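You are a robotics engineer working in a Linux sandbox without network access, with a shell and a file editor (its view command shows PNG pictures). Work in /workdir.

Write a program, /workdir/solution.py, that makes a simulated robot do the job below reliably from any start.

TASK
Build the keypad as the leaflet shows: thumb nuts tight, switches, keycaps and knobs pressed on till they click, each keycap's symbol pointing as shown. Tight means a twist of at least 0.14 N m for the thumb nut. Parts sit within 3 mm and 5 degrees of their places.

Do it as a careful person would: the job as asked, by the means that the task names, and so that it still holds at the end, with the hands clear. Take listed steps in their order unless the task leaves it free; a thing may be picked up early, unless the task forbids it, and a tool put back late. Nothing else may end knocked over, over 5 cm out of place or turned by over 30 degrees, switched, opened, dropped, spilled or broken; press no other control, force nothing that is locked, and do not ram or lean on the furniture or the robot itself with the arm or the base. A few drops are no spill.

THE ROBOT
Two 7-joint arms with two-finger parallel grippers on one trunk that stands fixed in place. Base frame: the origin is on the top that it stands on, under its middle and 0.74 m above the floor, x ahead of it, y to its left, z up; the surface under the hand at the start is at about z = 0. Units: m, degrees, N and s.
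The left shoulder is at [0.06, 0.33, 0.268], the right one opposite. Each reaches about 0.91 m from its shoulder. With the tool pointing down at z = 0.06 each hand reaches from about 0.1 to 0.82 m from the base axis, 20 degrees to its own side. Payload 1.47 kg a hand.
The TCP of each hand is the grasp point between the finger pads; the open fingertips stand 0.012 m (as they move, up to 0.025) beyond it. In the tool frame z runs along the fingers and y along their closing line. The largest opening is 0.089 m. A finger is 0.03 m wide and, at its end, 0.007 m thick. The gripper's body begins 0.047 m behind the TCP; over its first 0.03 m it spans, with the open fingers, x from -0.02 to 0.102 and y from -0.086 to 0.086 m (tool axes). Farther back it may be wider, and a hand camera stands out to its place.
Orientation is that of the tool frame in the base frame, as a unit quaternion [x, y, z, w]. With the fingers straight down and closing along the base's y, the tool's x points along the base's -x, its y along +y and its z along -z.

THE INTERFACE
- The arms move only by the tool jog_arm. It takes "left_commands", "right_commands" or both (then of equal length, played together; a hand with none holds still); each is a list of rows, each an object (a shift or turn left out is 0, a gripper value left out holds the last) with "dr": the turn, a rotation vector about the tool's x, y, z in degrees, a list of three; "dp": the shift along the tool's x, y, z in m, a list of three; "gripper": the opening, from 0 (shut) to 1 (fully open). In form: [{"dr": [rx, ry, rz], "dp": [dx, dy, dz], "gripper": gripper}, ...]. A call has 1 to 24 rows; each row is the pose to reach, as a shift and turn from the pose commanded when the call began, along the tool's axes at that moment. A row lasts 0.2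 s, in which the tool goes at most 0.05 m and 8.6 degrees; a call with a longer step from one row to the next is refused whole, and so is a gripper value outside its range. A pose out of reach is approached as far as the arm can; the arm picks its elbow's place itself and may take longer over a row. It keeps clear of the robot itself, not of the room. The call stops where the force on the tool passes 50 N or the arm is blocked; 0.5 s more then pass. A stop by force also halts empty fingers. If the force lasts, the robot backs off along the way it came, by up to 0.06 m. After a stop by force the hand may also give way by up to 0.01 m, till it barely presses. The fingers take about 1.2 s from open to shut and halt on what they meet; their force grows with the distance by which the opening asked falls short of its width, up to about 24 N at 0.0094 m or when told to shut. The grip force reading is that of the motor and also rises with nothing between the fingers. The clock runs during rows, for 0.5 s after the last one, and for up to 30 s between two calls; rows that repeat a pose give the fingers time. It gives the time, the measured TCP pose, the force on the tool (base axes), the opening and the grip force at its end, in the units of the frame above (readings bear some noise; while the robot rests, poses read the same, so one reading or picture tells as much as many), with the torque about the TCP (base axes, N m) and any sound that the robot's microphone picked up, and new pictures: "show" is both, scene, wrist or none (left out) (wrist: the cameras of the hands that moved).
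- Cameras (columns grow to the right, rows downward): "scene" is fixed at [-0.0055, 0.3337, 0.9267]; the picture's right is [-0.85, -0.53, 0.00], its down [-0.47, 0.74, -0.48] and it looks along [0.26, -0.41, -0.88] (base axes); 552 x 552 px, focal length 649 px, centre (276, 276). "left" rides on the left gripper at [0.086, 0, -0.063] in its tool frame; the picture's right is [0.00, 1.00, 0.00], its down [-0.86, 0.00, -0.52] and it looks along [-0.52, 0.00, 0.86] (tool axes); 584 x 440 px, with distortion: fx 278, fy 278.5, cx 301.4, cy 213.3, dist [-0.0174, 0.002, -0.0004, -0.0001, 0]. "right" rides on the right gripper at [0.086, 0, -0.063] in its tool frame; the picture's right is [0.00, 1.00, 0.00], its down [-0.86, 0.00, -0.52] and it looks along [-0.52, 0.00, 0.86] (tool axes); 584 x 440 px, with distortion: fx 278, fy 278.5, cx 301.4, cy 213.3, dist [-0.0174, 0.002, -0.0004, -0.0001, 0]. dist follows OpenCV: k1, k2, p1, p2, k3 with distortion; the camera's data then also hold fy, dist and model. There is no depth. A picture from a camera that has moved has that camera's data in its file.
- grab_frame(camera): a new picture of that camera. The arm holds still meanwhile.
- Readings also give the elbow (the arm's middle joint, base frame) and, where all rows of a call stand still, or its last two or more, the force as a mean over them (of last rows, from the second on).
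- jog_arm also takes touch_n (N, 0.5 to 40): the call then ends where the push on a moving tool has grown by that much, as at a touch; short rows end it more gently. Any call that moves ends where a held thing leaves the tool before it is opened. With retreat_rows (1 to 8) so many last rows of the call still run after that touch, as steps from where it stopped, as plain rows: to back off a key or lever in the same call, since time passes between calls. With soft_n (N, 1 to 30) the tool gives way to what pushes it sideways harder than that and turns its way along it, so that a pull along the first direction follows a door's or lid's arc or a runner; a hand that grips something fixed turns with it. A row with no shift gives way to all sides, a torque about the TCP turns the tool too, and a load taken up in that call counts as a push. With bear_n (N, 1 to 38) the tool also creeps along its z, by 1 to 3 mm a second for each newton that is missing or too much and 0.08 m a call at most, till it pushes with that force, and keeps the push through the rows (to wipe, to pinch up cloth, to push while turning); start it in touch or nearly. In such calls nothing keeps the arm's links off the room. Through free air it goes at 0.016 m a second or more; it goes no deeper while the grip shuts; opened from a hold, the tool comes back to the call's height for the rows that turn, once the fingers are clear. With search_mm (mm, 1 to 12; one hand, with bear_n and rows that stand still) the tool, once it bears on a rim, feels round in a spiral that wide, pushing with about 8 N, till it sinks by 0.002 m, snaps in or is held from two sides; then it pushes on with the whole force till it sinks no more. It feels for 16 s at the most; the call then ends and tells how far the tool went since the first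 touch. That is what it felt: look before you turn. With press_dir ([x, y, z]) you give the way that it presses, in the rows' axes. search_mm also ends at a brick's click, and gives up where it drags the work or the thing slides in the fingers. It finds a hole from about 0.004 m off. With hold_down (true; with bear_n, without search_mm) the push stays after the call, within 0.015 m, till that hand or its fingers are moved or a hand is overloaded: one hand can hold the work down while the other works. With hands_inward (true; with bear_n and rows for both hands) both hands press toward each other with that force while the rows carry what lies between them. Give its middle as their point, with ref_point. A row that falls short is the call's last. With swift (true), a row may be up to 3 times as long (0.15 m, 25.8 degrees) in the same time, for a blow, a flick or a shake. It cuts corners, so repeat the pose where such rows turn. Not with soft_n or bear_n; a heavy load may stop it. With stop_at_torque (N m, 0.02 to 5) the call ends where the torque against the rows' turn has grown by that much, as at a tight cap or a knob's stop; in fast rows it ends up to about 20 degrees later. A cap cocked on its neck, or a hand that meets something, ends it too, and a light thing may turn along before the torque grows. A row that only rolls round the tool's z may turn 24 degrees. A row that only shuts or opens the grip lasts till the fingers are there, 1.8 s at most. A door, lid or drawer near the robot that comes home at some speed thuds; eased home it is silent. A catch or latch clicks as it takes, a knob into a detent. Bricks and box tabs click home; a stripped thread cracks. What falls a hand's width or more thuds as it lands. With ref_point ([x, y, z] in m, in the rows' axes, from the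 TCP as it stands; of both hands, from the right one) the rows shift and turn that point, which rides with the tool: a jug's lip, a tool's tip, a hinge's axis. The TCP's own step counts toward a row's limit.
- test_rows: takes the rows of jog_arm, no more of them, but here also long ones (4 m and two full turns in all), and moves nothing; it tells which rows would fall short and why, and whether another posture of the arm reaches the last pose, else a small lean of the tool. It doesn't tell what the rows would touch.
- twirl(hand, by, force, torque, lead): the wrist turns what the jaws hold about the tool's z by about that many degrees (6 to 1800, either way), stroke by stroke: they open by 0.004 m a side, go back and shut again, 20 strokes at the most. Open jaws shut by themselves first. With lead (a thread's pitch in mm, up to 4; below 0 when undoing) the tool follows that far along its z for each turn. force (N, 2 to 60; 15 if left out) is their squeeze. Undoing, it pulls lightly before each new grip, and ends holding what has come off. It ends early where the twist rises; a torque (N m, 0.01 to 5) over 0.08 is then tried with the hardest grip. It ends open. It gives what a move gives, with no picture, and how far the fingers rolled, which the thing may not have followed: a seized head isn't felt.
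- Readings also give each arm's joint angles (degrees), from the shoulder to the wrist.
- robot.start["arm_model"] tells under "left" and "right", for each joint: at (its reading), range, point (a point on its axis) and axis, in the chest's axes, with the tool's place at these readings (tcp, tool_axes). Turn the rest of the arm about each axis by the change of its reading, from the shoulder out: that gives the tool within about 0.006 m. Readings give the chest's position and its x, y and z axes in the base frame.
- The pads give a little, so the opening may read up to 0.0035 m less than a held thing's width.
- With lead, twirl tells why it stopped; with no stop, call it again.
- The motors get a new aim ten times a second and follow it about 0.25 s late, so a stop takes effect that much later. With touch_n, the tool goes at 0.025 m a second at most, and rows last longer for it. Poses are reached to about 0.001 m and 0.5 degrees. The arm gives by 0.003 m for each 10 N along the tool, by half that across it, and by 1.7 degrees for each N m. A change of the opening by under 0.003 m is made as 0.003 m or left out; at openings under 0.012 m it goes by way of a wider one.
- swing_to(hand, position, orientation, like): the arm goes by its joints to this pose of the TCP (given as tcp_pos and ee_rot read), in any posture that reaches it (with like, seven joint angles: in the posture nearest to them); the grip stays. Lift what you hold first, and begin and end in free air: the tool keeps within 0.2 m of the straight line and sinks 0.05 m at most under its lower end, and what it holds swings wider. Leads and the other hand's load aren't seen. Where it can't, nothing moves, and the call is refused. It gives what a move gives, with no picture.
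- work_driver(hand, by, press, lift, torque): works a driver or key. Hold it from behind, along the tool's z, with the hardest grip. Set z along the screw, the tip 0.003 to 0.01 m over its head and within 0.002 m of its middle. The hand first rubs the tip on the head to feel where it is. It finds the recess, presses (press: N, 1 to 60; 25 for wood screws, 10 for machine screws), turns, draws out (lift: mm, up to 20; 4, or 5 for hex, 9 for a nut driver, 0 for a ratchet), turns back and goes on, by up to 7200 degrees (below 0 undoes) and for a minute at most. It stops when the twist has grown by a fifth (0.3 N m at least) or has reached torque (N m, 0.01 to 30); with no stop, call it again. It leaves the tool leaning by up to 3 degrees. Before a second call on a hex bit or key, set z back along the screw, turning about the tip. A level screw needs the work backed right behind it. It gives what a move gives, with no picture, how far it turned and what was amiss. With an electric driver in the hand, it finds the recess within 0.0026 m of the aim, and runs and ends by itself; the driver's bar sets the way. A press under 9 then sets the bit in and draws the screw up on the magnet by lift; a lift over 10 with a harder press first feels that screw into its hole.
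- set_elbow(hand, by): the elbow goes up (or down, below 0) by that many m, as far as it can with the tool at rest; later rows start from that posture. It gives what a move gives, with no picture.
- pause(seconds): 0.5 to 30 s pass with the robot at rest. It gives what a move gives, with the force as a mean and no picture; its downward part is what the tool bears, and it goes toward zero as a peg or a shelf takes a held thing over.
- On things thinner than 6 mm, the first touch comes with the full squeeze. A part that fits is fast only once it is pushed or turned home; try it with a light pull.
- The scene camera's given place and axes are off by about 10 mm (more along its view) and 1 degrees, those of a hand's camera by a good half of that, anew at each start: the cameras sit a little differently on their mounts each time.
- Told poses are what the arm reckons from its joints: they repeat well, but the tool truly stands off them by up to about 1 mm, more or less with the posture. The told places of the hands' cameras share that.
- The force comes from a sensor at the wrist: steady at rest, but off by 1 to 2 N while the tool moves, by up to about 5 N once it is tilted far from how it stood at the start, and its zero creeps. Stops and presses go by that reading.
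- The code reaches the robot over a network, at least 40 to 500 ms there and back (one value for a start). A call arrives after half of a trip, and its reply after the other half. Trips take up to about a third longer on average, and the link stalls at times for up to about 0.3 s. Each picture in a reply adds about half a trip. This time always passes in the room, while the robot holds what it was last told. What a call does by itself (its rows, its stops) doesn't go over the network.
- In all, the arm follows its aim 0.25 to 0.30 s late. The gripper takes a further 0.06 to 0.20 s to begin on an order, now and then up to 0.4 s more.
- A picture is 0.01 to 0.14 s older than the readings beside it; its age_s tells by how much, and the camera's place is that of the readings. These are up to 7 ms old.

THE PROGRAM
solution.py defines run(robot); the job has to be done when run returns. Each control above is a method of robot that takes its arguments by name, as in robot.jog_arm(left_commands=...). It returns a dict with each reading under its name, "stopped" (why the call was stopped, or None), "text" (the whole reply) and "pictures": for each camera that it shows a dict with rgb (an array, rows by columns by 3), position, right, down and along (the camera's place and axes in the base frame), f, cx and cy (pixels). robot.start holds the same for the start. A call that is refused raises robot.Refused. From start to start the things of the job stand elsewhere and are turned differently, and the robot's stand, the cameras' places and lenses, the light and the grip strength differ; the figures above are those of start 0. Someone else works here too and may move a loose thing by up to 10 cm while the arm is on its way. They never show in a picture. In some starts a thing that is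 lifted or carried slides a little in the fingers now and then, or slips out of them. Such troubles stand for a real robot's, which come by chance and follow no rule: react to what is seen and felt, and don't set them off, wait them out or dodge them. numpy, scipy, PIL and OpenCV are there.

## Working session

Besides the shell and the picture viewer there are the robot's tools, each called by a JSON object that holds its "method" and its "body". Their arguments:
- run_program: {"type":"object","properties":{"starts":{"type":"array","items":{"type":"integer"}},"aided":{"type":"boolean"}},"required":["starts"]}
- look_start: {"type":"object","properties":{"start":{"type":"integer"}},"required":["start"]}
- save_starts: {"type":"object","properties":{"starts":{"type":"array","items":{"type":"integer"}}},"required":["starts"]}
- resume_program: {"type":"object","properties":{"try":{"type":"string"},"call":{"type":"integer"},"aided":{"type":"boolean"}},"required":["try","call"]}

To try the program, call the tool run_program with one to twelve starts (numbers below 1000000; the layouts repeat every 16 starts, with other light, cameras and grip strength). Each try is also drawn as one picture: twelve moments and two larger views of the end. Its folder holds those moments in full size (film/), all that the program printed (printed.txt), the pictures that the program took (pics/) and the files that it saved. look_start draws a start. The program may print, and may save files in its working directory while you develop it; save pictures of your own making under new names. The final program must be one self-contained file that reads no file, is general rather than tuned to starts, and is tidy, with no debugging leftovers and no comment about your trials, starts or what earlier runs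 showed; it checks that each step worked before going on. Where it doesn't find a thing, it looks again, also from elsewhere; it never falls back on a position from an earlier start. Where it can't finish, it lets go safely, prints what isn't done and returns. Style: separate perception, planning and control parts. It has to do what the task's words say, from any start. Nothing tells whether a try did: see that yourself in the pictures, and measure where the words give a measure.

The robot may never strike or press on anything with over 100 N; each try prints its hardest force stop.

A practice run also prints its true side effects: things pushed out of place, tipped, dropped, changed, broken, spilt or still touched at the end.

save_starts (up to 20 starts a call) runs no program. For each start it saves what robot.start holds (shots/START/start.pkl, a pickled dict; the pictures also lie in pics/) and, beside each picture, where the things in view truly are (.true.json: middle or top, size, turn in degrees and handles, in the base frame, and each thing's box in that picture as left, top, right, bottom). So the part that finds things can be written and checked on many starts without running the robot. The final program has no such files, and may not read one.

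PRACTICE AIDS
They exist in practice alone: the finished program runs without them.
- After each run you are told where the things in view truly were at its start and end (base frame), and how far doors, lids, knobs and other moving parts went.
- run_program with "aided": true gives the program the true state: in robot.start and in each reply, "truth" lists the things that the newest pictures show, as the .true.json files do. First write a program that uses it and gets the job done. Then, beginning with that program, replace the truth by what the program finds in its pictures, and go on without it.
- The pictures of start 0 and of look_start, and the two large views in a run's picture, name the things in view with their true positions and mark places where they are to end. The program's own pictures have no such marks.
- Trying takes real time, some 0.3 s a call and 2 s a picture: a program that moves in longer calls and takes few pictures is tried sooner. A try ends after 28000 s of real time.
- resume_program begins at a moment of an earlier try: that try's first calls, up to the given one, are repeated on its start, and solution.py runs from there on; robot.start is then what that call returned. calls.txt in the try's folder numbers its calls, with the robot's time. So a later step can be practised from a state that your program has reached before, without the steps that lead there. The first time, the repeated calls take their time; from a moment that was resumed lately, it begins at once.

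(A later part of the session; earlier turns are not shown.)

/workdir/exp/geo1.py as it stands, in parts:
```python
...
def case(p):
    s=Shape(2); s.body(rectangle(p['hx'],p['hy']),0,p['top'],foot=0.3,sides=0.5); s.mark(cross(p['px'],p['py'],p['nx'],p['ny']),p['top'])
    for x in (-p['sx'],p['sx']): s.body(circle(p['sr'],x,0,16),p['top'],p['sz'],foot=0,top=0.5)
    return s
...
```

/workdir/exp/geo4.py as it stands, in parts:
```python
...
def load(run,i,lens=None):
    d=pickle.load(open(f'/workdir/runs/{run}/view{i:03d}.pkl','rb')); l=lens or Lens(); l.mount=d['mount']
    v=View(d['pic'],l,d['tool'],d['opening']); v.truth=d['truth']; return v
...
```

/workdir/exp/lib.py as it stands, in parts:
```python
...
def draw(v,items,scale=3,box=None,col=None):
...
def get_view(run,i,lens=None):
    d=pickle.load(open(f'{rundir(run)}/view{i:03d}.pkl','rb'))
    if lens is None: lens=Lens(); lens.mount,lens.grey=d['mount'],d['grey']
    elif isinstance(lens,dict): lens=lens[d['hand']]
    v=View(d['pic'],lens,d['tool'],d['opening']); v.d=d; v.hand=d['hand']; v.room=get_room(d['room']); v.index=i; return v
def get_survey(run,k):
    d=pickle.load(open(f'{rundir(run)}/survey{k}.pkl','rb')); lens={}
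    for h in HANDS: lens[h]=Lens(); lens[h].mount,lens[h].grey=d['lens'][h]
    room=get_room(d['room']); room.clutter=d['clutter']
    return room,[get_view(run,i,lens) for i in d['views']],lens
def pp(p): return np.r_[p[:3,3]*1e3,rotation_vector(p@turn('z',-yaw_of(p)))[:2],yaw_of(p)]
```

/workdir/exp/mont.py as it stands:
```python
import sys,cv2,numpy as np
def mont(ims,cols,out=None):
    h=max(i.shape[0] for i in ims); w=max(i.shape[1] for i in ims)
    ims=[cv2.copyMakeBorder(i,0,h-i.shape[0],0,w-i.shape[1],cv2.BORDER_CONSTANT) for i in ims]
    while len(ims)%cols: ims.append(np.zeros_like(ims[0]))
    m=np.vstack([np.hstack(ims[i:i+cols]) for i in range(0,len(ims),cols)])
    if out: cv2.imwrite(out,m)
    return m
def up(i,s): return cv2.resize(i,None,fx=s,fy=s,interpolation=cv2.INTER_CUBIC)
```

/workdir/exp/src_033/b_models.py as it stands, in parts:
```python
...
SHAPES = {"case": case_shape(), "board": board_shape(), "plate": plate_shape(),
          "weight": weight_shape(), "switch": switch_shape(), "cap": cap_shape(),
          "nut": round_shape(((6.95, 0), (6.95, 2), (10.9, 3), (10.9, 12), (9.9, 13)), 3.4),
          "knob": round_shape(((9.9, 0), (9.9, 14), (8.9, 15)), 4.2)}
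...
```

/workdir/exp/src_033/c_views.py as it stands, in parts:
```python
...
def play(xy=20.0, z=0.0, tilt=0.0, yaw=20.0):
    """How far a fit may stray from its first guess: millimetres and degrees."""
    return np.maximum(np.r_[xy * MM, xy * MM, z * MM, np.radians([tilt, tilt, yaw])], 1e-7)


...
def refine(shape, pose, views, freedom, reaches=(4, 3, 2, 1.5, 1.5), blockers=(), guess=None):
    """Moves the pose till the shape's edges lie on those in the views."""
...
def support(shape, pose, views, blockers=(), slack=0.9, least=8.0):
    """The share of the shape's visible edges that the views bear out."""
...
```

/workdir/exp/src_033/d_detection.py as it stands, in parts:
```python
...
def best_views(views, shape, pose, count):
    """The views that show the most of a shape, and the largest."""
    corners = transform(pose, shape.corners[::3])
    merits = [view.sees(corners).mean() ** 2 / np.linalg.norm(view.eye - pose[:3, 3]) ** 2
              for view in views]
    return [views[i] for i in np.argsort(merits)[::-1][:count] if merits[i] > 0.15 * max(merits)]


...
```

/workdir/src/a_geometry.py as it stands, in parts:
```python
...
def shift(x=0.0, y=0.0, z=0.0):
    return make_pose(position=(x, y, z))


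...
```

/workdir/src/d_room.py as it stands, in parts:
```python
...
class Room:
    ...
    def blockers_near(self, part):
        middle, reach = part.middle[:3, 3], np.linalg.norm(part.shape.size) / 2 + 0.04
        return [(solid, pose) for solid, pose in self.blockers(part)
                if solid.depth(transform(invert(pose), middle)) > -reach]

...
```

```bash
cd /workdir && tail -8 runs/036_start11/log.txt | cut -c1-250; grep -n "isn't where" -B8 runs/036_start11/log.txt | cut -c1-220 | head -20; python3 - <<'E'
import pickle
d=pickle.load(open('/workdir/runs/036_start11/view075.pkl','rb')); print(d['joints'])
E
sed -n '/^def find_large/,/^def stripe/p' src/d_detection.py
```

```text
[310 444s v75]   inhand weight air sup 0.92 d(tool) [ 0.01 -0.01 -0.42] [ 0.11 -0.76  0.08] true d[-0.21  0.58  0.35] yaw -87.0 tilt 0
[310 444s v75]   track True sup 0.92 d [-2.17 -0.51  0.12 -0.23] z 0.4
[311 449s v75]    jog_a r {'touch_n': 7} z 51.4 F [1.9, -4.4, 1.0] w 26.0 part [ -0.89  -1.22  22.27   4.67  -5.21 179.81] []
[312 454s v75]    jog_a r {'touch_n': 7} z 48.2 F [-0.1, -0.9, 0.1] w 26.0 part [  -1.28   -1.65   18.83   -0.02   -1.3  -179.82] ['stopped in row 18 (right hand): touch']
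[312 454s v75] SETBACK the weight doesn't find its way in
[316 456s v75] REFUSED swing_to it found no way there; nothing moved
[316 456s v75] SETBACK the arm can't swing clear
[316 456s v75] END real 698 cpu 126
29-[112 162s v24] SETBACK no weight is in sight
30-[165 209s v40]   inspect weight none
31-[174 239s v43]   ROUND white True views [41, 42, 43] sup 0.78 col 0.68 from [180.86 -57.25   5.17] to [180.71 -57.47   5.38] tilt 0 true d[ 0.29 -0.53  0.62] yaw 150.0 tilt 0
32-[183 251s v46]   ROUND green True views [44, 45, 46] sup 0.75 col 0.81 from [ 299.11 -297.99    5.23] to [ 299.23 -298.01    5.34] tilt 0 true d[-0.23  0.01  0.66] yaw 150.0 tilt 0
33-[183 251s v46] SURVEY 2 cpu 28 views 16 mem 415 case [314.66 -73.9   -0.2  -89.14] missing {} odd [('plate', array([ 434.63, -154.7 ,   13.69,    0.  ,   -0.  ,  -89.95]))]
34-[186 260s v46] CHOOSE weight [378.42 177.99  -0.39  90.32] left fit cost 0.6 head 90 wrist 116 tilt 0 open 40 spin 180 span 0.277
35-[190 265s v47]   closer weight True sup 0.70 d [-0.47  0.43  0.38 -0.   -0.    0.31] z -0.0 col 1.00 true d[ 1.   -0.52  1.11] yaw -90.0 tilt 0
36-[193 266s v48]   closer weight False sup 0.58 d [ 0.  0.  0.  0.  0. -0.] z -0.0 col 1.00 true d[ 1.   -0.52  1.11] yaw -90.0 tilt 0
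37:[193 266s v48] SETBACK the weight isn't where it was
[-60.0, 3.3, 105.4, 150.8, -6.1, 30.3, -42.1]
def find_large(kind, views, blockers=(), believable=lambda pose: True):
    """The best match for a large part, lying flat or not, as (support, pose)."""
    shape, fits, yaws = SHAPES[kind], [(0.0, None)], np.arange(0, 180, 5)
    slab = Shape(4)
    slab.body(rectangle(*shape.size[:2] / 2 / MM), 0, 2, foot=0, sides=0)
    colour_map = fuse(views, 0.014, blockers, colour_measure(kind))[0][..., 0]
    scores = [patch_score(colour_map, shape.size, yaw) for yaw in yaws]
    for _, x, y, index in peaks(scores, max(0.4 * shape.size[0], 0.05), 7, 0.1):
        flat = flat_pose(x, y, 0, yaws[index])
        near = best_views(views, shape, flat, 6)
        nearby = [search(shape, flat @ turn("z", yaw), near, grid(12, 2), 1.5, blockers)[0]
                  for yaw in range(-9, 10, 3)]
        guesses = [(pose, play(z=0.3), 0.08) for pose in (flat, max(nearby, key=by_score)[1])]
        if kind != "case":
            raised = refine(slab, flat @ shift(z=0.012), [silhouette(view, kind) for view in near],
                            play(z=20, tilt=20), (14, 12, 10, 8, 6, 4, 3), blockers)
            raised = raised @ shift(z=0.002 - shape.solids[0].high[0, 2])
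            guesses += [(flat_pose(*raised[:3, 3], yaw_of(raised)), play(z=5), 0.05),
                        (raised, play(z=5, tilt=5), 0)]
        for (pose, freedom, bonus), flip in itertools.product(guesses, (0, 180)):
            pose = refine(shape, pose @ turn("z", flip), near, freedom, (6, 5, 4, 3, 2, 1.5, 1.5),
                          blockers)
            if transform(pose, shape.corners)[:, 2].min() > -4 * MM and believable(pose @ shape.middle):
                fits.append((support(shape, pose, near, blockers) * (1 + bonus), pose))
        if max(fit[0] for fit in fits) > 0.65:
            break
    return max(fits, key=by_score)


def settle(pose):
    """A level part's pose, and its play in height: hardly any if it lies on the table."""
    return (shift(z=-pose[2, 3]) @ pose, 0.05) if abs(pose[2, 3]) < 2.5 * MM else (pose, 1.0)


def read_symbol(kind, pose, views, blockers=()):
    """The four ways that a keycap may face as (how well its symbol matches, pose), best first."""
    steps, moves = np.arange(-5.5, 5.6, 0.5), grid(1.5, 0.5)
    face = np.array(list(itertools.product(steps, steps)))
    ink = np.tanh([cv2.pointPolygonTest(np.float32(SYMBOLS[kind]), point, True) * 2 for point in face])
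    ink *= -1 if kind in DARK_SYMBOLS else 1
    points, matches = transform(pose, lift_ring(face, CAP_HEIGHT)), np.zeros((4, len(moves)))
    for view in views:
        seen = view.sees(points, blockers)
        if seen.mean() > 0.6:
            light = sample(view.lifted, view.project(points[seen] + moves[:, None])).mean(-1)
            inks = [np.rot90(ink.reshape(len(steps), -1), turns).ravel()[seen] for turns in range(4)]
            matches += np.corrcoef(inks, light + 1e-3 * ink[seen])[:4, 4:] / len(views)
    return sorted(((match.max(), shift(*moves[match.argmax()]) @ pose @ turn("z", 90 * turns))
                   for turns, match in enumerate(matches)), key=by_score, reverse=True)


def fit_upright(kind, guess, views, reach, blockers=()):
    """Fits a small part that stands upright within reach (mm) of a guess: (support, pose)."""
    shape = SHAPES["cap" if kind in CAP_COLOURS else kind]
    guess, rise = settle(guess)
    freedom = play(5, rise, 0, 0 if kind in ROUND else 20)
    guesses = [search(shape, guess @ turn("z", yaw), views, grid(reach, 1), 1.0, blockers)[0]
               for yaw in ([0] if kind in ROUND else range(-45, 45, 15))]
    pose = refine(shape, max(guesses, key=by_score)[1], views, freedom,
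                  (2, 1.5, 1.5), blockers)
    if kind in CAP_COLOURS:
        pose = refine(SHAPES[kind], read_symbol(kind, pose, views, blockers)[0][1], views, freedom,
                      (2, 1.5, 1.5), blockers)
    return support(SHAPES[kind], pose, views, blockers), pose


def rim_scores(edge_map):
    """For each kind of small part, its rim's score maps and the yaws that they stand for."""
    yaws = range(0, 90, 15)
    caps = [rim_score(edge_map, 0.008, yaw) for yaw in yaws], yaws
    return {"nut": ([rim_score(edge_map, 0.0106, None)], [0]),
            "knob": ([rim_score(edge_map, 0.0097, None)], [0]),
            "switch": ([rim_score(edge_map, 0.007, yaw) for yaw in yaws], yaws),
            **{colour: caps for colour in CAP_COLOURS}}


def find_small(views, blockers):
    """The small parts that stand upright on the table, as (kind, pose)."""
    colours = fuse(views, 0.010, blockers, colour_measure(*SMALL))[0]
    rims = rim_scores(fuse(views, 0.0115, blockers, edge_measure)[0])
    fits = []
    for layer, kind in enumerate(SMALL):
        colour = np.sqrt(cv2.GaussianBlur(colours[..., layer], (0, 0), 2.5))
        scores, yaws = rims[kind]
        for score, x, y, index in peaks([rim * colour for rim in scores], 0.012,
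                                        2 + 2 * COUNTS[kind], 0.06):
            guess = flat_pose(x, y, 0, yaws[index])
            near = best_views(views, SHAPES[kind], guess, 4)
            quality, pose = fit_upright(kind, guess, near, 2, blockers)
            if quality > 0.42:
                fits.append((quality ** 2 * np.sqrt(score), kind, pose))
    found = []
    for _, kind, pose in sorted(fits, key=by_score, reverse=True):
        room = sum(other == kind for other, _ in found) < COUNTS[kind]
        if room and all(gap(pose, other) > 0.013 for _, other in found):
            found.append((kind, pose))
    return found


def fit_tumbled(kind, middle, views, reach, blockers=()):
    """Fits a small part that lies any way up with its middle near a point: (support, pose).

    Under a low point lies the table, so that each way of resting has its own height.
    """
    shape = SHAPES["cap" if kind in CAP_COLOURS else kind]
    on_table, guesses = middle[2] < 0.015, []
    for tilt in RESTING_TILTS.get(kind, RESTING_TILTS["cap"]):
        level, rest = tilt in (0, 180), turn("x", tilt) @ invert(shape.middle)
        z = -transform(rest, shape.corners)[:, 2].min() if on_table else middle[2]
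        moves = grid(reach, reach / 4, 0) if on_table else grid(reach, reach / 3, reach)
        ways = [way for yaw in range(0, 360 if not level else 1 if kind in ROUND else 90, 15)
                for way in search(shape, flat_pose(*middle[:2], z, yaw) @ rest, views, moves, 1.5,
                                  blockers)]
        guesses += sorted(ways, key=by_score, reverse=True)[:4]
    fits = []
    for _, guess in guesses:
        for freedom in (play(5, 0.1, 0.5, 15), play(5, 3, 10, 15)):
            pose = refine(shape, guess, views, freedom, (4, 3, 2, 1.5, 1.5), blockers)
            fits.append((support(shape, pose, views, blockers) - 0.2 * freedom[3], pose))
    return max(fits, key=by_score)


def find_fallen(kind, views, blockers, levels):
    """Fits (support, pose) of a small part in any way of lying, at the likeliest places.

    The levels pair heights with masks of where to search there.
    """
    places = []
    for z, mask in levels:
        colour = fuse(views, z, blockers if z < 0.015 else (), colour_measure(kind))[0][..., 0]
        score = patch_score(colour, (0.015, 0.015), 0) * mask
        places += [np.array([x, y, z]) for _, x, y, _ in peaks([score], 0.015, 4, 0.08)]
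    return [fit_tumbled(kind, place, best_views(views, SHAPES[kind], shift(*place), 4), 6, blockers)
            for place in places]


def table_measure(view, pixels):
    """Where a view shows the mat or bare wood, and where the mat alone."""
    tints, wood = tint_picture(view), np.float32(TINTS["wood"][:2])
    woodiness = np.clip(tints[..., :2] @ wood / (wood @ wood), 0, 1.15)
    table = ((np.linalg.norm(tints[..., :2] - woodiness[..., None] * wood, axis=-1) < 0.12)
             & (tints[..., 2] > -0.6) & (tints[..., 2] < 0.25 + 0.5 * woodiness))
    printed = cv2.morphologyEx(tints[..., 2], cv2.MORPH_BLACKHAT, np.ones((9, 9))) > 0.18
    table &= (cv2.dilate(np.uint8(printed), np.ones((13, 13))) == 0) | (woodiness > 0.6)
    return cv2.remap(np.float32(np.dstack([table, table & (woodiness < 0.25)])), pixels, None,
                     cv2.INTER_LINEAR)


def disc(diameter):
    return cv2.getStructuringElement(cv2.MORPH_ELLIPSE, (int(diameter / CELL) | 1,) * 2)


def footprint(solid, pose):
    return cv2.convexHull(np.int32(np.round(to_cells(transform(pose, solid.corners)))))


def find_clutter(views, blockers):
    """A map of how high unknown things may stand: no steeper than a heap on what they cover."""
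    shares = fuse(views, 0, blockers, table_measure)[0]
    mat = cv2.morphologyEx(np.uint8(shares[..., 1] > 0.5), cv2.MORPH_OPEN, disc(0.012))
    on_mat = cv2.morphologyEx(mat, cv2.MORPH_CLOSE, disc(0.04)) > 0
    covered = np.zeros(MAP_SIZE, np.uint8)
    for solid, pose in blockers:
        cv2.fillConvexPoly(covered, footprint(solid, pose), 1)
    bare = (np.where(on_mat, shares[..., 1], shares[..., 0]) > 0.55) | cv2.dilate(covered, disc(0.025))
    bare = cv2.morphologyEx(bare, cv2.MORPH_CLOSE, disc(0.008))
    bare = cv2.morphologyEx(bare, cv2.MORPH_OPEN, disc(0.02))
    _, labels, sizes, _ = cv2.connectedComponentsWithStats(bare)
    clutter = np.uint8(labels != 1 + sizes[1:, cv2.CC_STAT_AREA].argmax())
    depth = cv2.distanceTransform(clutter, cv2.DIST_L2, 5) * CELL
    return clutter * np.minimum(0.008 + 1.8 * depth, 0.25)
```

```bash
cd /workdir && cat > exp/t80.py <<'E'
from lib import *
v=get_view('036_start11',48); v0=get_view('036_start11',47)
w=[p for p in v.room.loose if p.kind=='weight'][0]; bl=v.room.blockers_near(w)
print(pp(w.pose),[support(w.shape,w.pose,[x],bl) for x in (v0,v)])
pose=refine(w.shape,w.pose,[v0,v],play(5,0.05,0,5),(10,8,6,4,3,2,1.5,1.5),bl); print(pp(pose),[support(w.shape,pose,[x],bl) for x in (v0,v)])
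room,V,lens=get_survey('036_start6',2)
seat=room.case.pose@shift(z=0.02)
B=best_views(V,SHAPES['weight'],seat,2)
ims=[draw(v0,[(w.shape,pose)],2,(560,440)),draw(v,[(w.shape,pose)],2,(560,440))]+[draw(b,[(SHAPES['weight'],seat)],3,(560,440)) for b in B]
cv2.imwrite('/workdir/v/a.png',np.vstack([np.hstack(ims[:2]),np.hstack(ims[2:])]))
E
cd exp && python3 t80.py
```

```text
[378.   177.52  -0.01  -0.     0.    90.63] [np.float64(0.698399702929243), np.float64(0.46967419846172326)]
[378.08 177.57  -0.04   0.     0.    90.59] [np.float64(0.7133393355844769), np.float64(0.43574015126426136)]
```

View /workdir/v/a.png

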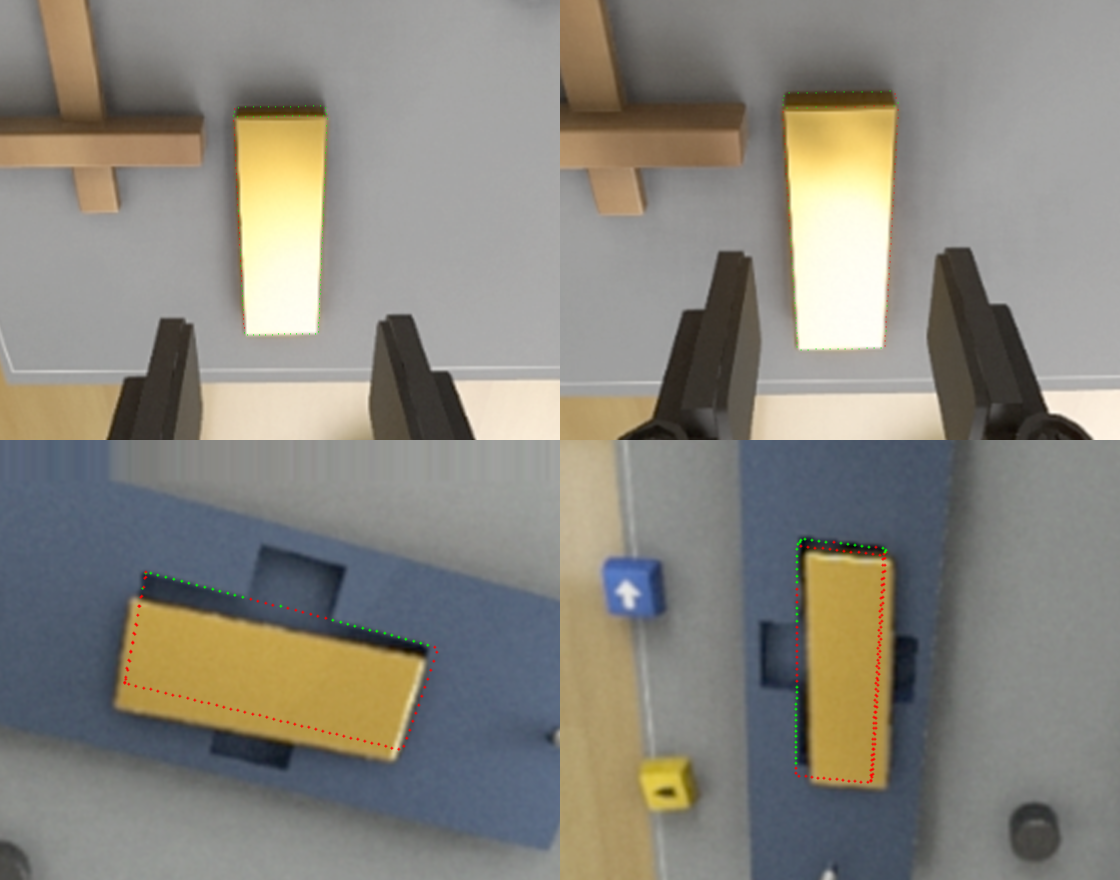

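```bash
cd /workdir; wc -l src/*.py; cat src/g_job.py
```

```text
   198 src/a_geometry.py
   239 src/b_models.py
   263 src/c_views.py
   330 src/d_detection.py
   269 src/d_room.py
   369 src/e_planning.py
   210 src/f_control.py
   491 src/g_job.py
  2369 total


# ==========================================================================
# The job
# ==========================================================================

# Poses of the left hand as x, y, z and heading; those of the right hand mirror them.
SURVEY = ((0.30, 0.33, 0.22, 100), (0.36, 0.25, 0.22, 30), (0.36, 0.03, 0.22, 0),
          (0.24, 0.14, 0.22, 100), (0.22, 0.22, 0.24, 180), (0.13, 0.11, 0.24, 190),
          (0.33, 0.06, 0.22, 200), (0.33, 0.08, 0.22, 265))
PARKING = (0.3, 0.5, 0.3, 120)
ATTEMPTS = 10
GRIP_PUSH, TIP_PUSH = 22, 34
NUT_TORQUE = 0.2


def mirrored(hand, x, y, z, yaw):
    side = 1 if hand == "left" else -1
    return tool_pose((x, side * y, z), side * yaw)


class Job:
    def __init__(self, robot):
        self.arms = {hand: Arm(robot, hand) for hand in HANDS}
        self.room = Room()
        self.surveys, self.stale = 0, True
        self.busy_hand = None

    # ---- Getting about and taking stock

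    def straighten(self, arm):
        """Takes a hand high into the open air, and sets its arm's posture right."""
        place = open_air(arm.hand, arm.aim, 0.22)
        if arm.fly([place], Obstacles(self.room)) is None:
            arm.rise(max(0.22 - arm.aim[2, 3], 0))
        arm.swing(place)

    def fly(self, arm, ends, obstacles):
        """Takes a hand to the first of the poses that is in reach, if need be in a fresh posture."""
        end = arm.fly(ends, obstacles)
        if end is None:
            self.straighten(arm)
            end = arm.fly(ends, obstacles)
        if end is None:
            raise Setback("a place is out of the arm's reach")
        return end

    def park(self, arm):
        place = mirrored(arm.hand, *PARKING)
        if gap(arm.aim, place) > 0.01:
            self.fly(arm, [place], Obstacles(self.room))

    def use(self, hand):
        """The arm of that hand, in a good posture and with the other one out of its way."""
        arm, self.busy_hand = self.arms[hand], hand
        self.park(self.arms[HANDS[hand == "left"]])
        if arm.twisted:
            self.straighten(arm)
        return arm

    def survey(self, site=None):
        """Looks the table over with both hands, each time from slightly other places."""
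        turns, rise = (0, 12, -12)[self.surveys % 3], (0, 0.02)[self.surveys // 3 % 2]
        obstacles, views = Obstacles(self.room), {hand: [] for hand in HANDS}
        for hand in sorted(HANDS, key=lambda hand: hand != self.busy_hand):
            arm = self.use(hand)
            for x, y, z, yaw in SURVEY:
                if arm.fly([mirrored(hand, x, y, z + rise, yaw + turns)], obstacles) is not None:
                    if arm.opening < FULL_OPENING - 0.002:
                        arm.grip(FULL_OPENING)
                    views[hand].append(arm.look())
        if not self.surveys:
            calibrate(views)
        self.surveys += 1
        self.room.read(views["left"] + views["right"], site)
        self.find_strays(views["left"] + views["right"])
        self.stale = False

    def find_strays(self, views):
        """Has a closer look at the small parts that may have fallen, and for those missing."""
        room = self.room
        for part in [part for part in room.loose if part.doubtful]:
            room.loose.remove(part)
            self.examine(part)
        if PLATE_SITE in room.fitted:
            for kind in filter(room.missing, SMALL):
                for part in room.suspects(kind, views):
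                    if room.has_room_for(part):
                        self.examine(part)
        room.map_clutter(views)

    def examine(self, part):
        """Looks at a small part from three sides; if it is really there, it joins the loose ones."""
        room, views, place = self.room, [], part.middle
        obstacles = Obstacles(room)
        plans = {hand: viewpoints(hand, place, obstacles) for hand in HANDS}
        hand = min(HANDS, key=lambda hand: plans[hand][0] + (hand != self.busy_hand))
        arm, stops = self.use(hand), plans[hand][1]
        for stop in stops[::1 if wrist_angle(hand, arm.aim) < 180 else -1]:
            if arm.fly([stop], obstacles) is not None:
                views.append(arm.look())
        if views and part.look_round(views, room.blockers_near(part)) and room.has_room_for(part):
            room.loose.append(part)
        else:
            room.mirages.append((part.kind, place))

    def persist(self, step, site=None):
        """Runs a step till it works; after each setback, frees the hands and takes stock."""
        for _ in range(ATTEMPTS):
            try:
                if self.stale:
                    self.free_hands()
                    self.survey(site)
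                step(site)
                return True
            except Setback as setback:
                print(f"Trying again, as {setback}.")
                self.stale = True
        return False

    def free_hands(self):
        for arm in self.arms.values():
            if arm.aim[2, 3] < 0.09:
                arm.back_off(0.04)
            if arm.load:
                self.set_down(self.use(arm.hand))

    # ---- Taking parts and setting them down

    def choose(self, parts, site):
        """The best of the parts and the best grasp for it that an arm can really reach."""
        options = [(grasp, part) for part in parts for grasp in grasps(
            part, site, self.room, Obstacles(self.room, part), self.busy_hand)[:60]]
        obstacles = Obstacles(self.room)
        for grasp, part in sorted(options, key=lambda option: option[0].cost)[:60]:
            arm, above = self.use(grasp.hand), backed_off(grasp.tool)
            margin = shift(*2 * MM * unit(SHOULDERS[arm.hand] - above[:2, 3])) @ grasp.tool
            there, onward = routes(arm.hand, arm.aim, above, arm.outline, obstacles)[0], [above]
            if grasp.purpose == "fit":
                goal = self.goal(site, grasp.spin, invert(grasp.tool) @ part.pose, site.z)
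                onward += routes(arm.hand, above, backed_off(goal), arm.outline, obstacles)[0] + [goal]
            if arm.reaches(there, [margin], onward):
                return part, grasp
        raise Setback(f"no grasp for the {parts[0].name} is in reach")

    def take(self, part, grasp):
        """Picks a part up; tells False, with the hand still empty, if it lies another way round."""
        arm, room, views = self.arms[grasp.hand], self.room, []
        obstacles, blockers, tool = Obstacles(room), room.blockers_near(part), grasp.tool
        part.doubtful = True
        room.failed_grasps.append(tool)
        self.fly(arm, list(lookouts(grasp, part, obstacles)), obstacles)
        arm.grip(grasp.opening)
        for next_stop in (0.02, None):
            before = part.middle
            views.append(arm.look())
            if not part.look_closer(views, blockers):
                room.mirages.append((part.kind, before))
                raise Setback(f"the {part.name} isn't where it was")
            if np.linalg.norm(rotation_vector(invert(before) @ part.middle)) > 25:
                room.failed_grasps.pop()
                return False
            tool = carried_along(tool, before, part.middle)
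            if next_stop:
                arm.move(backed_off(tool))
                arm.move(backed_off(tool, next_stop))
        if arm.creep([backed_off(tool, 0.017), tool], 4):
            if separation(arm.pose, tool) > 3 * MM:
                raise Setback(f"something is in the way of the fingers at the {part.name}")
            arm.back_off(0.7 * MM)
        arm.grip(0)
        if not 0.6 * grasp.width < arm.opening < grasp.width + 3 * MM:
            arm.release(0.012)
            raise Setback(f"the fingers didn't close on the {part.name}")
        held = invert(tool) @ part.pose
        held[:3, 3] += (invert(arm.pose) @ tool)[:3, 3] * (1, 0, 1)
        quality, seen = see_in_hand(part, held, arm.look(), resting=True)
        if quality < 0.3 and grasp.purpose == "fit":
            arm.release(0.012)
            raise Setback(f"the {part.name} doesn't sit right in the fingers")
        arm.load = Load(part, round(arm.opening, 3), seen if part.kind in WIDE else held, seen)
        room.take_away(part)
        room.failed_grasps.pop()
        arm.back_off()
        return True

    def set_down(self, arm, flip=False):
        load, room = arm.load, self.room
        places = resting_places(load, arm.hand, arm.aim, room, flip)
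        obstacles = Obstacles(room, load.part)
        while places:
            above = self.fly(arm, [shift(z=0.03) @ place for place in places[:8]], obstacles)
            goal = shift(z=-0.03) @ above
            arm.move(shift(z=0.02) @ goal)
            arm.creep([shift(z=-4 * MM) @ goal], 2)
            if arm.pose[2, 3] - goal[2, 3] < 6 * MM:
                break
            arm.rise(0.03)
            places = [place for place in places if gap(place, goal) > 0.04]
        pose = arm.pose @ load.held
        if flip or not load.part.toppled:
            middle = pose @ load.part.shape.middle
            pose = flat_pose(*middle[:2, 3], 0, heading(arm.pose) if flip else yaw_of(pose))
        load.part.pose = pose
        arm.release(0.012)
        arm.rise()
        if flip:
            self.examine(load.part)
        elif load.part is not room.case:
            room.loose.append(load.part)

    def move_aside(self, part):
        for cover in self.room.lying_on(part):
            self.move_aside(cover)
        part, grasp = self.choose([part], None)
        if self.take(part, grasp):
            self.set_down(self.arms[grasp.hand], grasp.purpose == "flip")

    def fetch(self, site):
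        """Gets a part for a site into a hand, in a grip that can fit it: (arm, spin)."""
        room = self.room
        for _ in range(6):
            parts = [part for part in room.loose if part.kind == site.kind]
            if not parts:
                raised = [part for part in room.loose if part.kind in ("board", "plate")
                          and part.corners[:, 2].max() > part.shape.size[2] + 4 * MM]
                if raised and (self.surveys > 1 or site.kind in LARGE):
                    self.move_aside(min(raised, key=lambda part: part.kind == "plate"))
                raise Setback(f"no {site.name} is in sight")
            free = [part for part in parts if not room.lying_on(part)]
            if not free:
                self.move_aside(room.lying_on(parts[0])[0])
                self.survey(site)
                continue
            part, grasp = self.choose(free, site)
            if self.take(part, grasp):
                if grasp.purpose == "fit":
                    return self.arms[grasp.hand], grasp.spin
                self.set_down(self.arms[grasp.hand], grasp.purpose == "flip")
        raise Setback(f"the {site.name} can't be held in a way to fit it")

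    # ---- Working at the keypad

    def goal(self, site, spin, held, z):
        """The tool pose that holds a part over its site, with its foot at a height in mm."""
        return (self.room.case.pose @ shift(site.x * MM, site.y * MM, z * MM) @ turn("z", spin)
                @ invert(held))

    def height(self, arm):
        """How many millimetres the foot of an arm's load is above that of the case."""
        return ((arm.pose @ arm.load.held)[2, 3] - self.room.case.pose[2, 3]) / MM

    def sight(self, arm):
        """Checks how the load sits in the fingers; gives the view, for what lies behind it."""
        load, view = arm.load, arm.look()
        quality, seen = see_in_hand(load.part, load.seen, view, resting=False)
        slide = invert(load.seen) @ seen
        length, angle = np.linalg.norm(slide[:3, 3]), np.linalg.norm(rotation_vector(slide))
        if quality < 0.3:
            raise Setback(f"the {load.part.name} has shifted in the fingers")
        if load.part.kind in WIDE or length > 0.7 * MM or angle > 2.5:
            load.held, load.seen = load.held @ slide, seen
        view.hide_behind(load.part.shape, arm.pose @ load.held)
        return view

    def hover(self, arm, site, spin):
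        """Brings the load over its site, with a fresh look at both on the way.

        A wide load hides the keypad, so the camera looks past it from either side.
        """
        def goal(z, aside=0.0):
            return shift(*aside * self.room.case.pose[:3, 1]) @ self.goal(site, spin, arm.load.held, z)

        obstacles = Obstacles(self.room)
        if site.kind in WIDE:
            sides = sorted((goal(site.rim + 15, aside) for aside in (0.045, -0.045)),
                           key=lambda side: gap(side, arm.aim))
            safe = [side for side in sides if obstacles.risk(transform(side, arm.outline)) < 3]
            first = self.fly(arm, safe + [goal(site.rim + 15)], obstacles)
            views = [self.sight(arm)]
            if len(safe) == 2 and first is safe[0] and arm.reaches(straight_path(first, safe[1])):
                arm.move(safe[1])
                views.append(self.sight(arm))
            arm.move(goal(site.rim + 15))
        else:
            self.fly(arm, [goal(52)], obstacles)
            arm.move(goal(site.rim + 8))
            views = [self.sight(arm)]
        if not self.room.track_keypad(views):
            raise Setback("the keypad isn't where it was")

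    def lower(self, arm, site, spin):
        """Lets the load down till it bears in its site; on a rim, it feels round for the way in."""
        heights = {}
        for spot in feeling(site.kind, heights):
            x, y, yaw = arm.trim + spot
            above, below = (self.goal(site, spin, arm.load.held, z) @ flat_pose(x * MM, y * MM, 0, yaw)
                            for z in (site.rim + 2.5, site.z - 2))
            arm.creep([above, below], 3)
            if self.height(arm) > site.rim + 2.5:
                raise Setback(f"something lies in the way of the {site.name}")
            if self.height(arm) > site.entered and site.kind in WIDE + ("nut",):
                arm.creep([below], 7)
            heights[spot] = self.height(arm)
            if heights[spot] <= site.entered:
                arm.trim += 0.7 * np.array(spot) * (site.kind in SMALL)
                return
            arm.rise((site.rim + 3 - heights[spot]) * MM)
        arm.trim[:] = 0
        raise Setback(f"the {site.name} doesn't find its way in")

    def tuck_in(self, arm, site, spin):
        """Sets the load into a pocket that has no bevel to guide it."""
        arm.creep([self.goal(site, spin, arm.load.held @ invert(pose), site.rim)
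                   for pose in tucked_in(arm.load.part.shape.size)], 7)
        if self.height(arm) > site.entered - 0.5:
            raise Setback(f"the {site.name} doesn't find its way in")

    def bring(self, site):
        """Fetches a part and lets it down into its site; gives the arm, which still holds it."""
        self.clear_keypad()
        arm, spin = self.fetch(site)
        self.hover(arm, site, spin)
        (self.tuck_in if site is WEIGHT_SITE else self.lower)(arm, site, spin)
        return arm

    def over(self, site, z):
        """Takes an empty hand over a site, with its fingertips at z (mm); gives its arm."""
        def cost(option):
            hand, tool = option
            return (fitting_cost(hand, tool, 0.022, self.room, obstacles)
                    + (hand != self.busy_hand)
                    + abs(wrist_angle(hand, tool) - wrist_angle(hand, self.arms[hand].aim)) / 300)

        obstacles = Obstacles(self.room)
        options = [(hand, self.room.case.pose @ tool_pose(
            (site.x * MM, site.y * MM, z * MM + tip_reach(0.02)), yaw))
            for hand in HANDS for yaw in range(0, 360, 90)]
        for hand, tool in sorted(options, key=cost):
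            arm = self.use(hand)
            if arm.fly([tool], obstacles) is not None:
                return arm
        raise Setback(f"the place of the {site.name} is out of reach")

    def check(self, arm, site):
        """Looks at a site from where the hand is: the part there, with its offset from the seat."""
        view, room = arm.look(), self.room
        cover = [] if site in room.fitted else Part(site.kind, room.case.pose @ site.seat).blockers
        if site.kind in SMALL and not room.track_keypad([view], blockers=cover):
            raise Setback("the keypad isn't where it was")
        part = room.inspect(site, [view])
        if part is None:
            raise Setback(f"the {site.name} isn't in its place")
        if site not in room.fitted:
            room.on_site = part
        return invert(room.case.pose @ site.seat) @ part.pose

    def feel_top(self, arm, lowest):
        """Shuts the empty fingers and lets them down; gives the height (mm) at which they touch."""
        def tips():
            return (arm.pose[2, 3] - tip_reach(0) - self.room.case.pose[2, 3]) / MM

        arm.grip(0)
        arm.creep([shift(z=(lowest - tips()) * MM) @ arm.aim], 3)
        return tips()

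    def lies_flat(self, arm, site):
        """Whether a large part is home; the weight looks too much like its pocket, and is felt."""
        if site is not WEIGHT_SITE:
            offset = self.check(arm, site)
            return np.linalg.norm(offset[:3, 3]) < 2.5 * MM and tilt_of(offset) < 2
        arm = self.over(site, 38)
        top = self.feel_top(arm, CASE_TOP - 5)
        arm.rise()
        return abs(top - CASE_TOP) < 2.4

    def clear_keypad(self):
        if self.room.case is None:
            raise Setback("the case isn't in sight")
        for part in self.room.lying_on(self.room.case):
            self.move_aside(part)

    # ---- The steps of the leaflet

    def place_case(self, _):
        self.clear_keypad()
        if not workable(self.room.case.pose, self.room):
            self.move_aside(self.room.case)
            self.survey()

    def lay_in(self, site):
        room = self.room
        if room.on_site is None:
            arm = self.bring(site)
            arm.release(0.012)
            arm.rise()
        else:
            arm = self.over(site, 80)
        if not self.lies_flat(arm, site):
            self.survey(site)
            if room.on_site:
                part, room.on_site = room.on_site, None
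                room.loose.append(part)
                self.move_aside(part)
            raise Setback(f"the {site.name} didn't lie flat in its place")
        room.take_in(site)

    def screw(self, site, leave=0.0):
        """Turns a nut down till so many millimetres are left; with none, till it is tight."""
        tight = False
        for _ in range(8):
            arm = self.over(site, 55)
            arm.grip(0.032)
            rest = self.check(arm, site)[2, 3] / MM
            if rest < leave + 0.6 if leave else tight and rest < 1.5:
                return
            tips = (site.z + rest + SMALL_HOLDS["nut"][0]) * MM + tip_reach(0.022)
            tool = self.room.case.pose @ tool_pose(
                (site.x * MM, site.y * MM, tips), heading(invert(self.room.case.pose) @ arm.pose))
            arm.move(shift(z=0.016) @ tool)
            if arm.creep([shift(z=0.013) @ tool, tool], 4):
                raise Setback("something is in the way of the fingers at the thumb nut")
            turns = (rest - leave if leave else rest + 1.5) / NUT_PITCH
            tight = arm.twirl(np.clip(360 * turns, 180, 1000), NUT_TORQUE)
            arm.rise(0.025)
        raise Setback("a thumb nut doesn't run down")

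    def start_nut(self, site):
        """The first nut stays well short of the plate, which it would lever off the other stud."""
        if self.room.on_site is None:
            arm = self.bring(site)
            arm.twirl(1000, NUT_TORQUE)
            arm.rise(0.025)
        self.screw(site, 2.0 if site == NUT_SITES[0] else 1.0)
        self.room.take_in(site)

    def tighten_nuts(self, _):
        for site in NUT_SITES + NUT_SITES[:1]:
            self.screw(site)

    def click_on(self, site):
        """Presses a part home in the grip; if it doesn't click, then with the fingertips."""
        clicked = False
        if self.room.on_site is None:
            arm = self.bring(site)
            clicked = arm.reports("snap") or arm.press(GRIP_PUSH)
            arm.release(0.007)
            arm.rise(0.03)
            self.check(arm, site)
        if not clicked:
            arm = self.over(site, 60)
            self.feel_top(arm, site.z)
            clicked = arm.reports("snap") or arm.press(TIP_PUSH)
            arm.rise(0.02)
            arm.grip(0.03)
            if self.check(arm, site)[2, 3] > 0.6 * MM and not clicked:
                raise Setback(f"the {site.name} didn't click")
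        self.room.take_in(site)

    def steps(self):
        yield "the case", self.place_case, None
        for site in (WEIGHT_SITE, BOARD_SITE, PLATE_SITE):
            yield f"the {site.name}", self.lay_in, site
        yield "a look at what the large parts hid", self.survey, None
        for site in NUT_SITES:
            yield "a thumb nut", self.start_nut, site
        yield "tightening the thumb nuts", self.tighten_nuts, None
        for site in CLICK_SITES:
            yield f"a {site.name}", self.click_on, site

    def build(self):
        """Goes through the steps; gives the names of those that aren't done."""
        steps = list(self.steps())
        while steps and self.persist(*steps[0][1:]):
            steps.pop(0)
        return [name for name, _, _ in steps]

    def withdraw(self):
        self.free_hands()
        for arm in self.arms.values():
            self.park(arm)


def run(robot):
    job = Job(robot)
    undone = job.build()
    try:
        job.withdraw()
    except Setback as setback:
        print(f"The hands aren't clear, as {setback}.")
    print("Not done: " + ", ".join(undone) if undone else "The keypad is built.")
```

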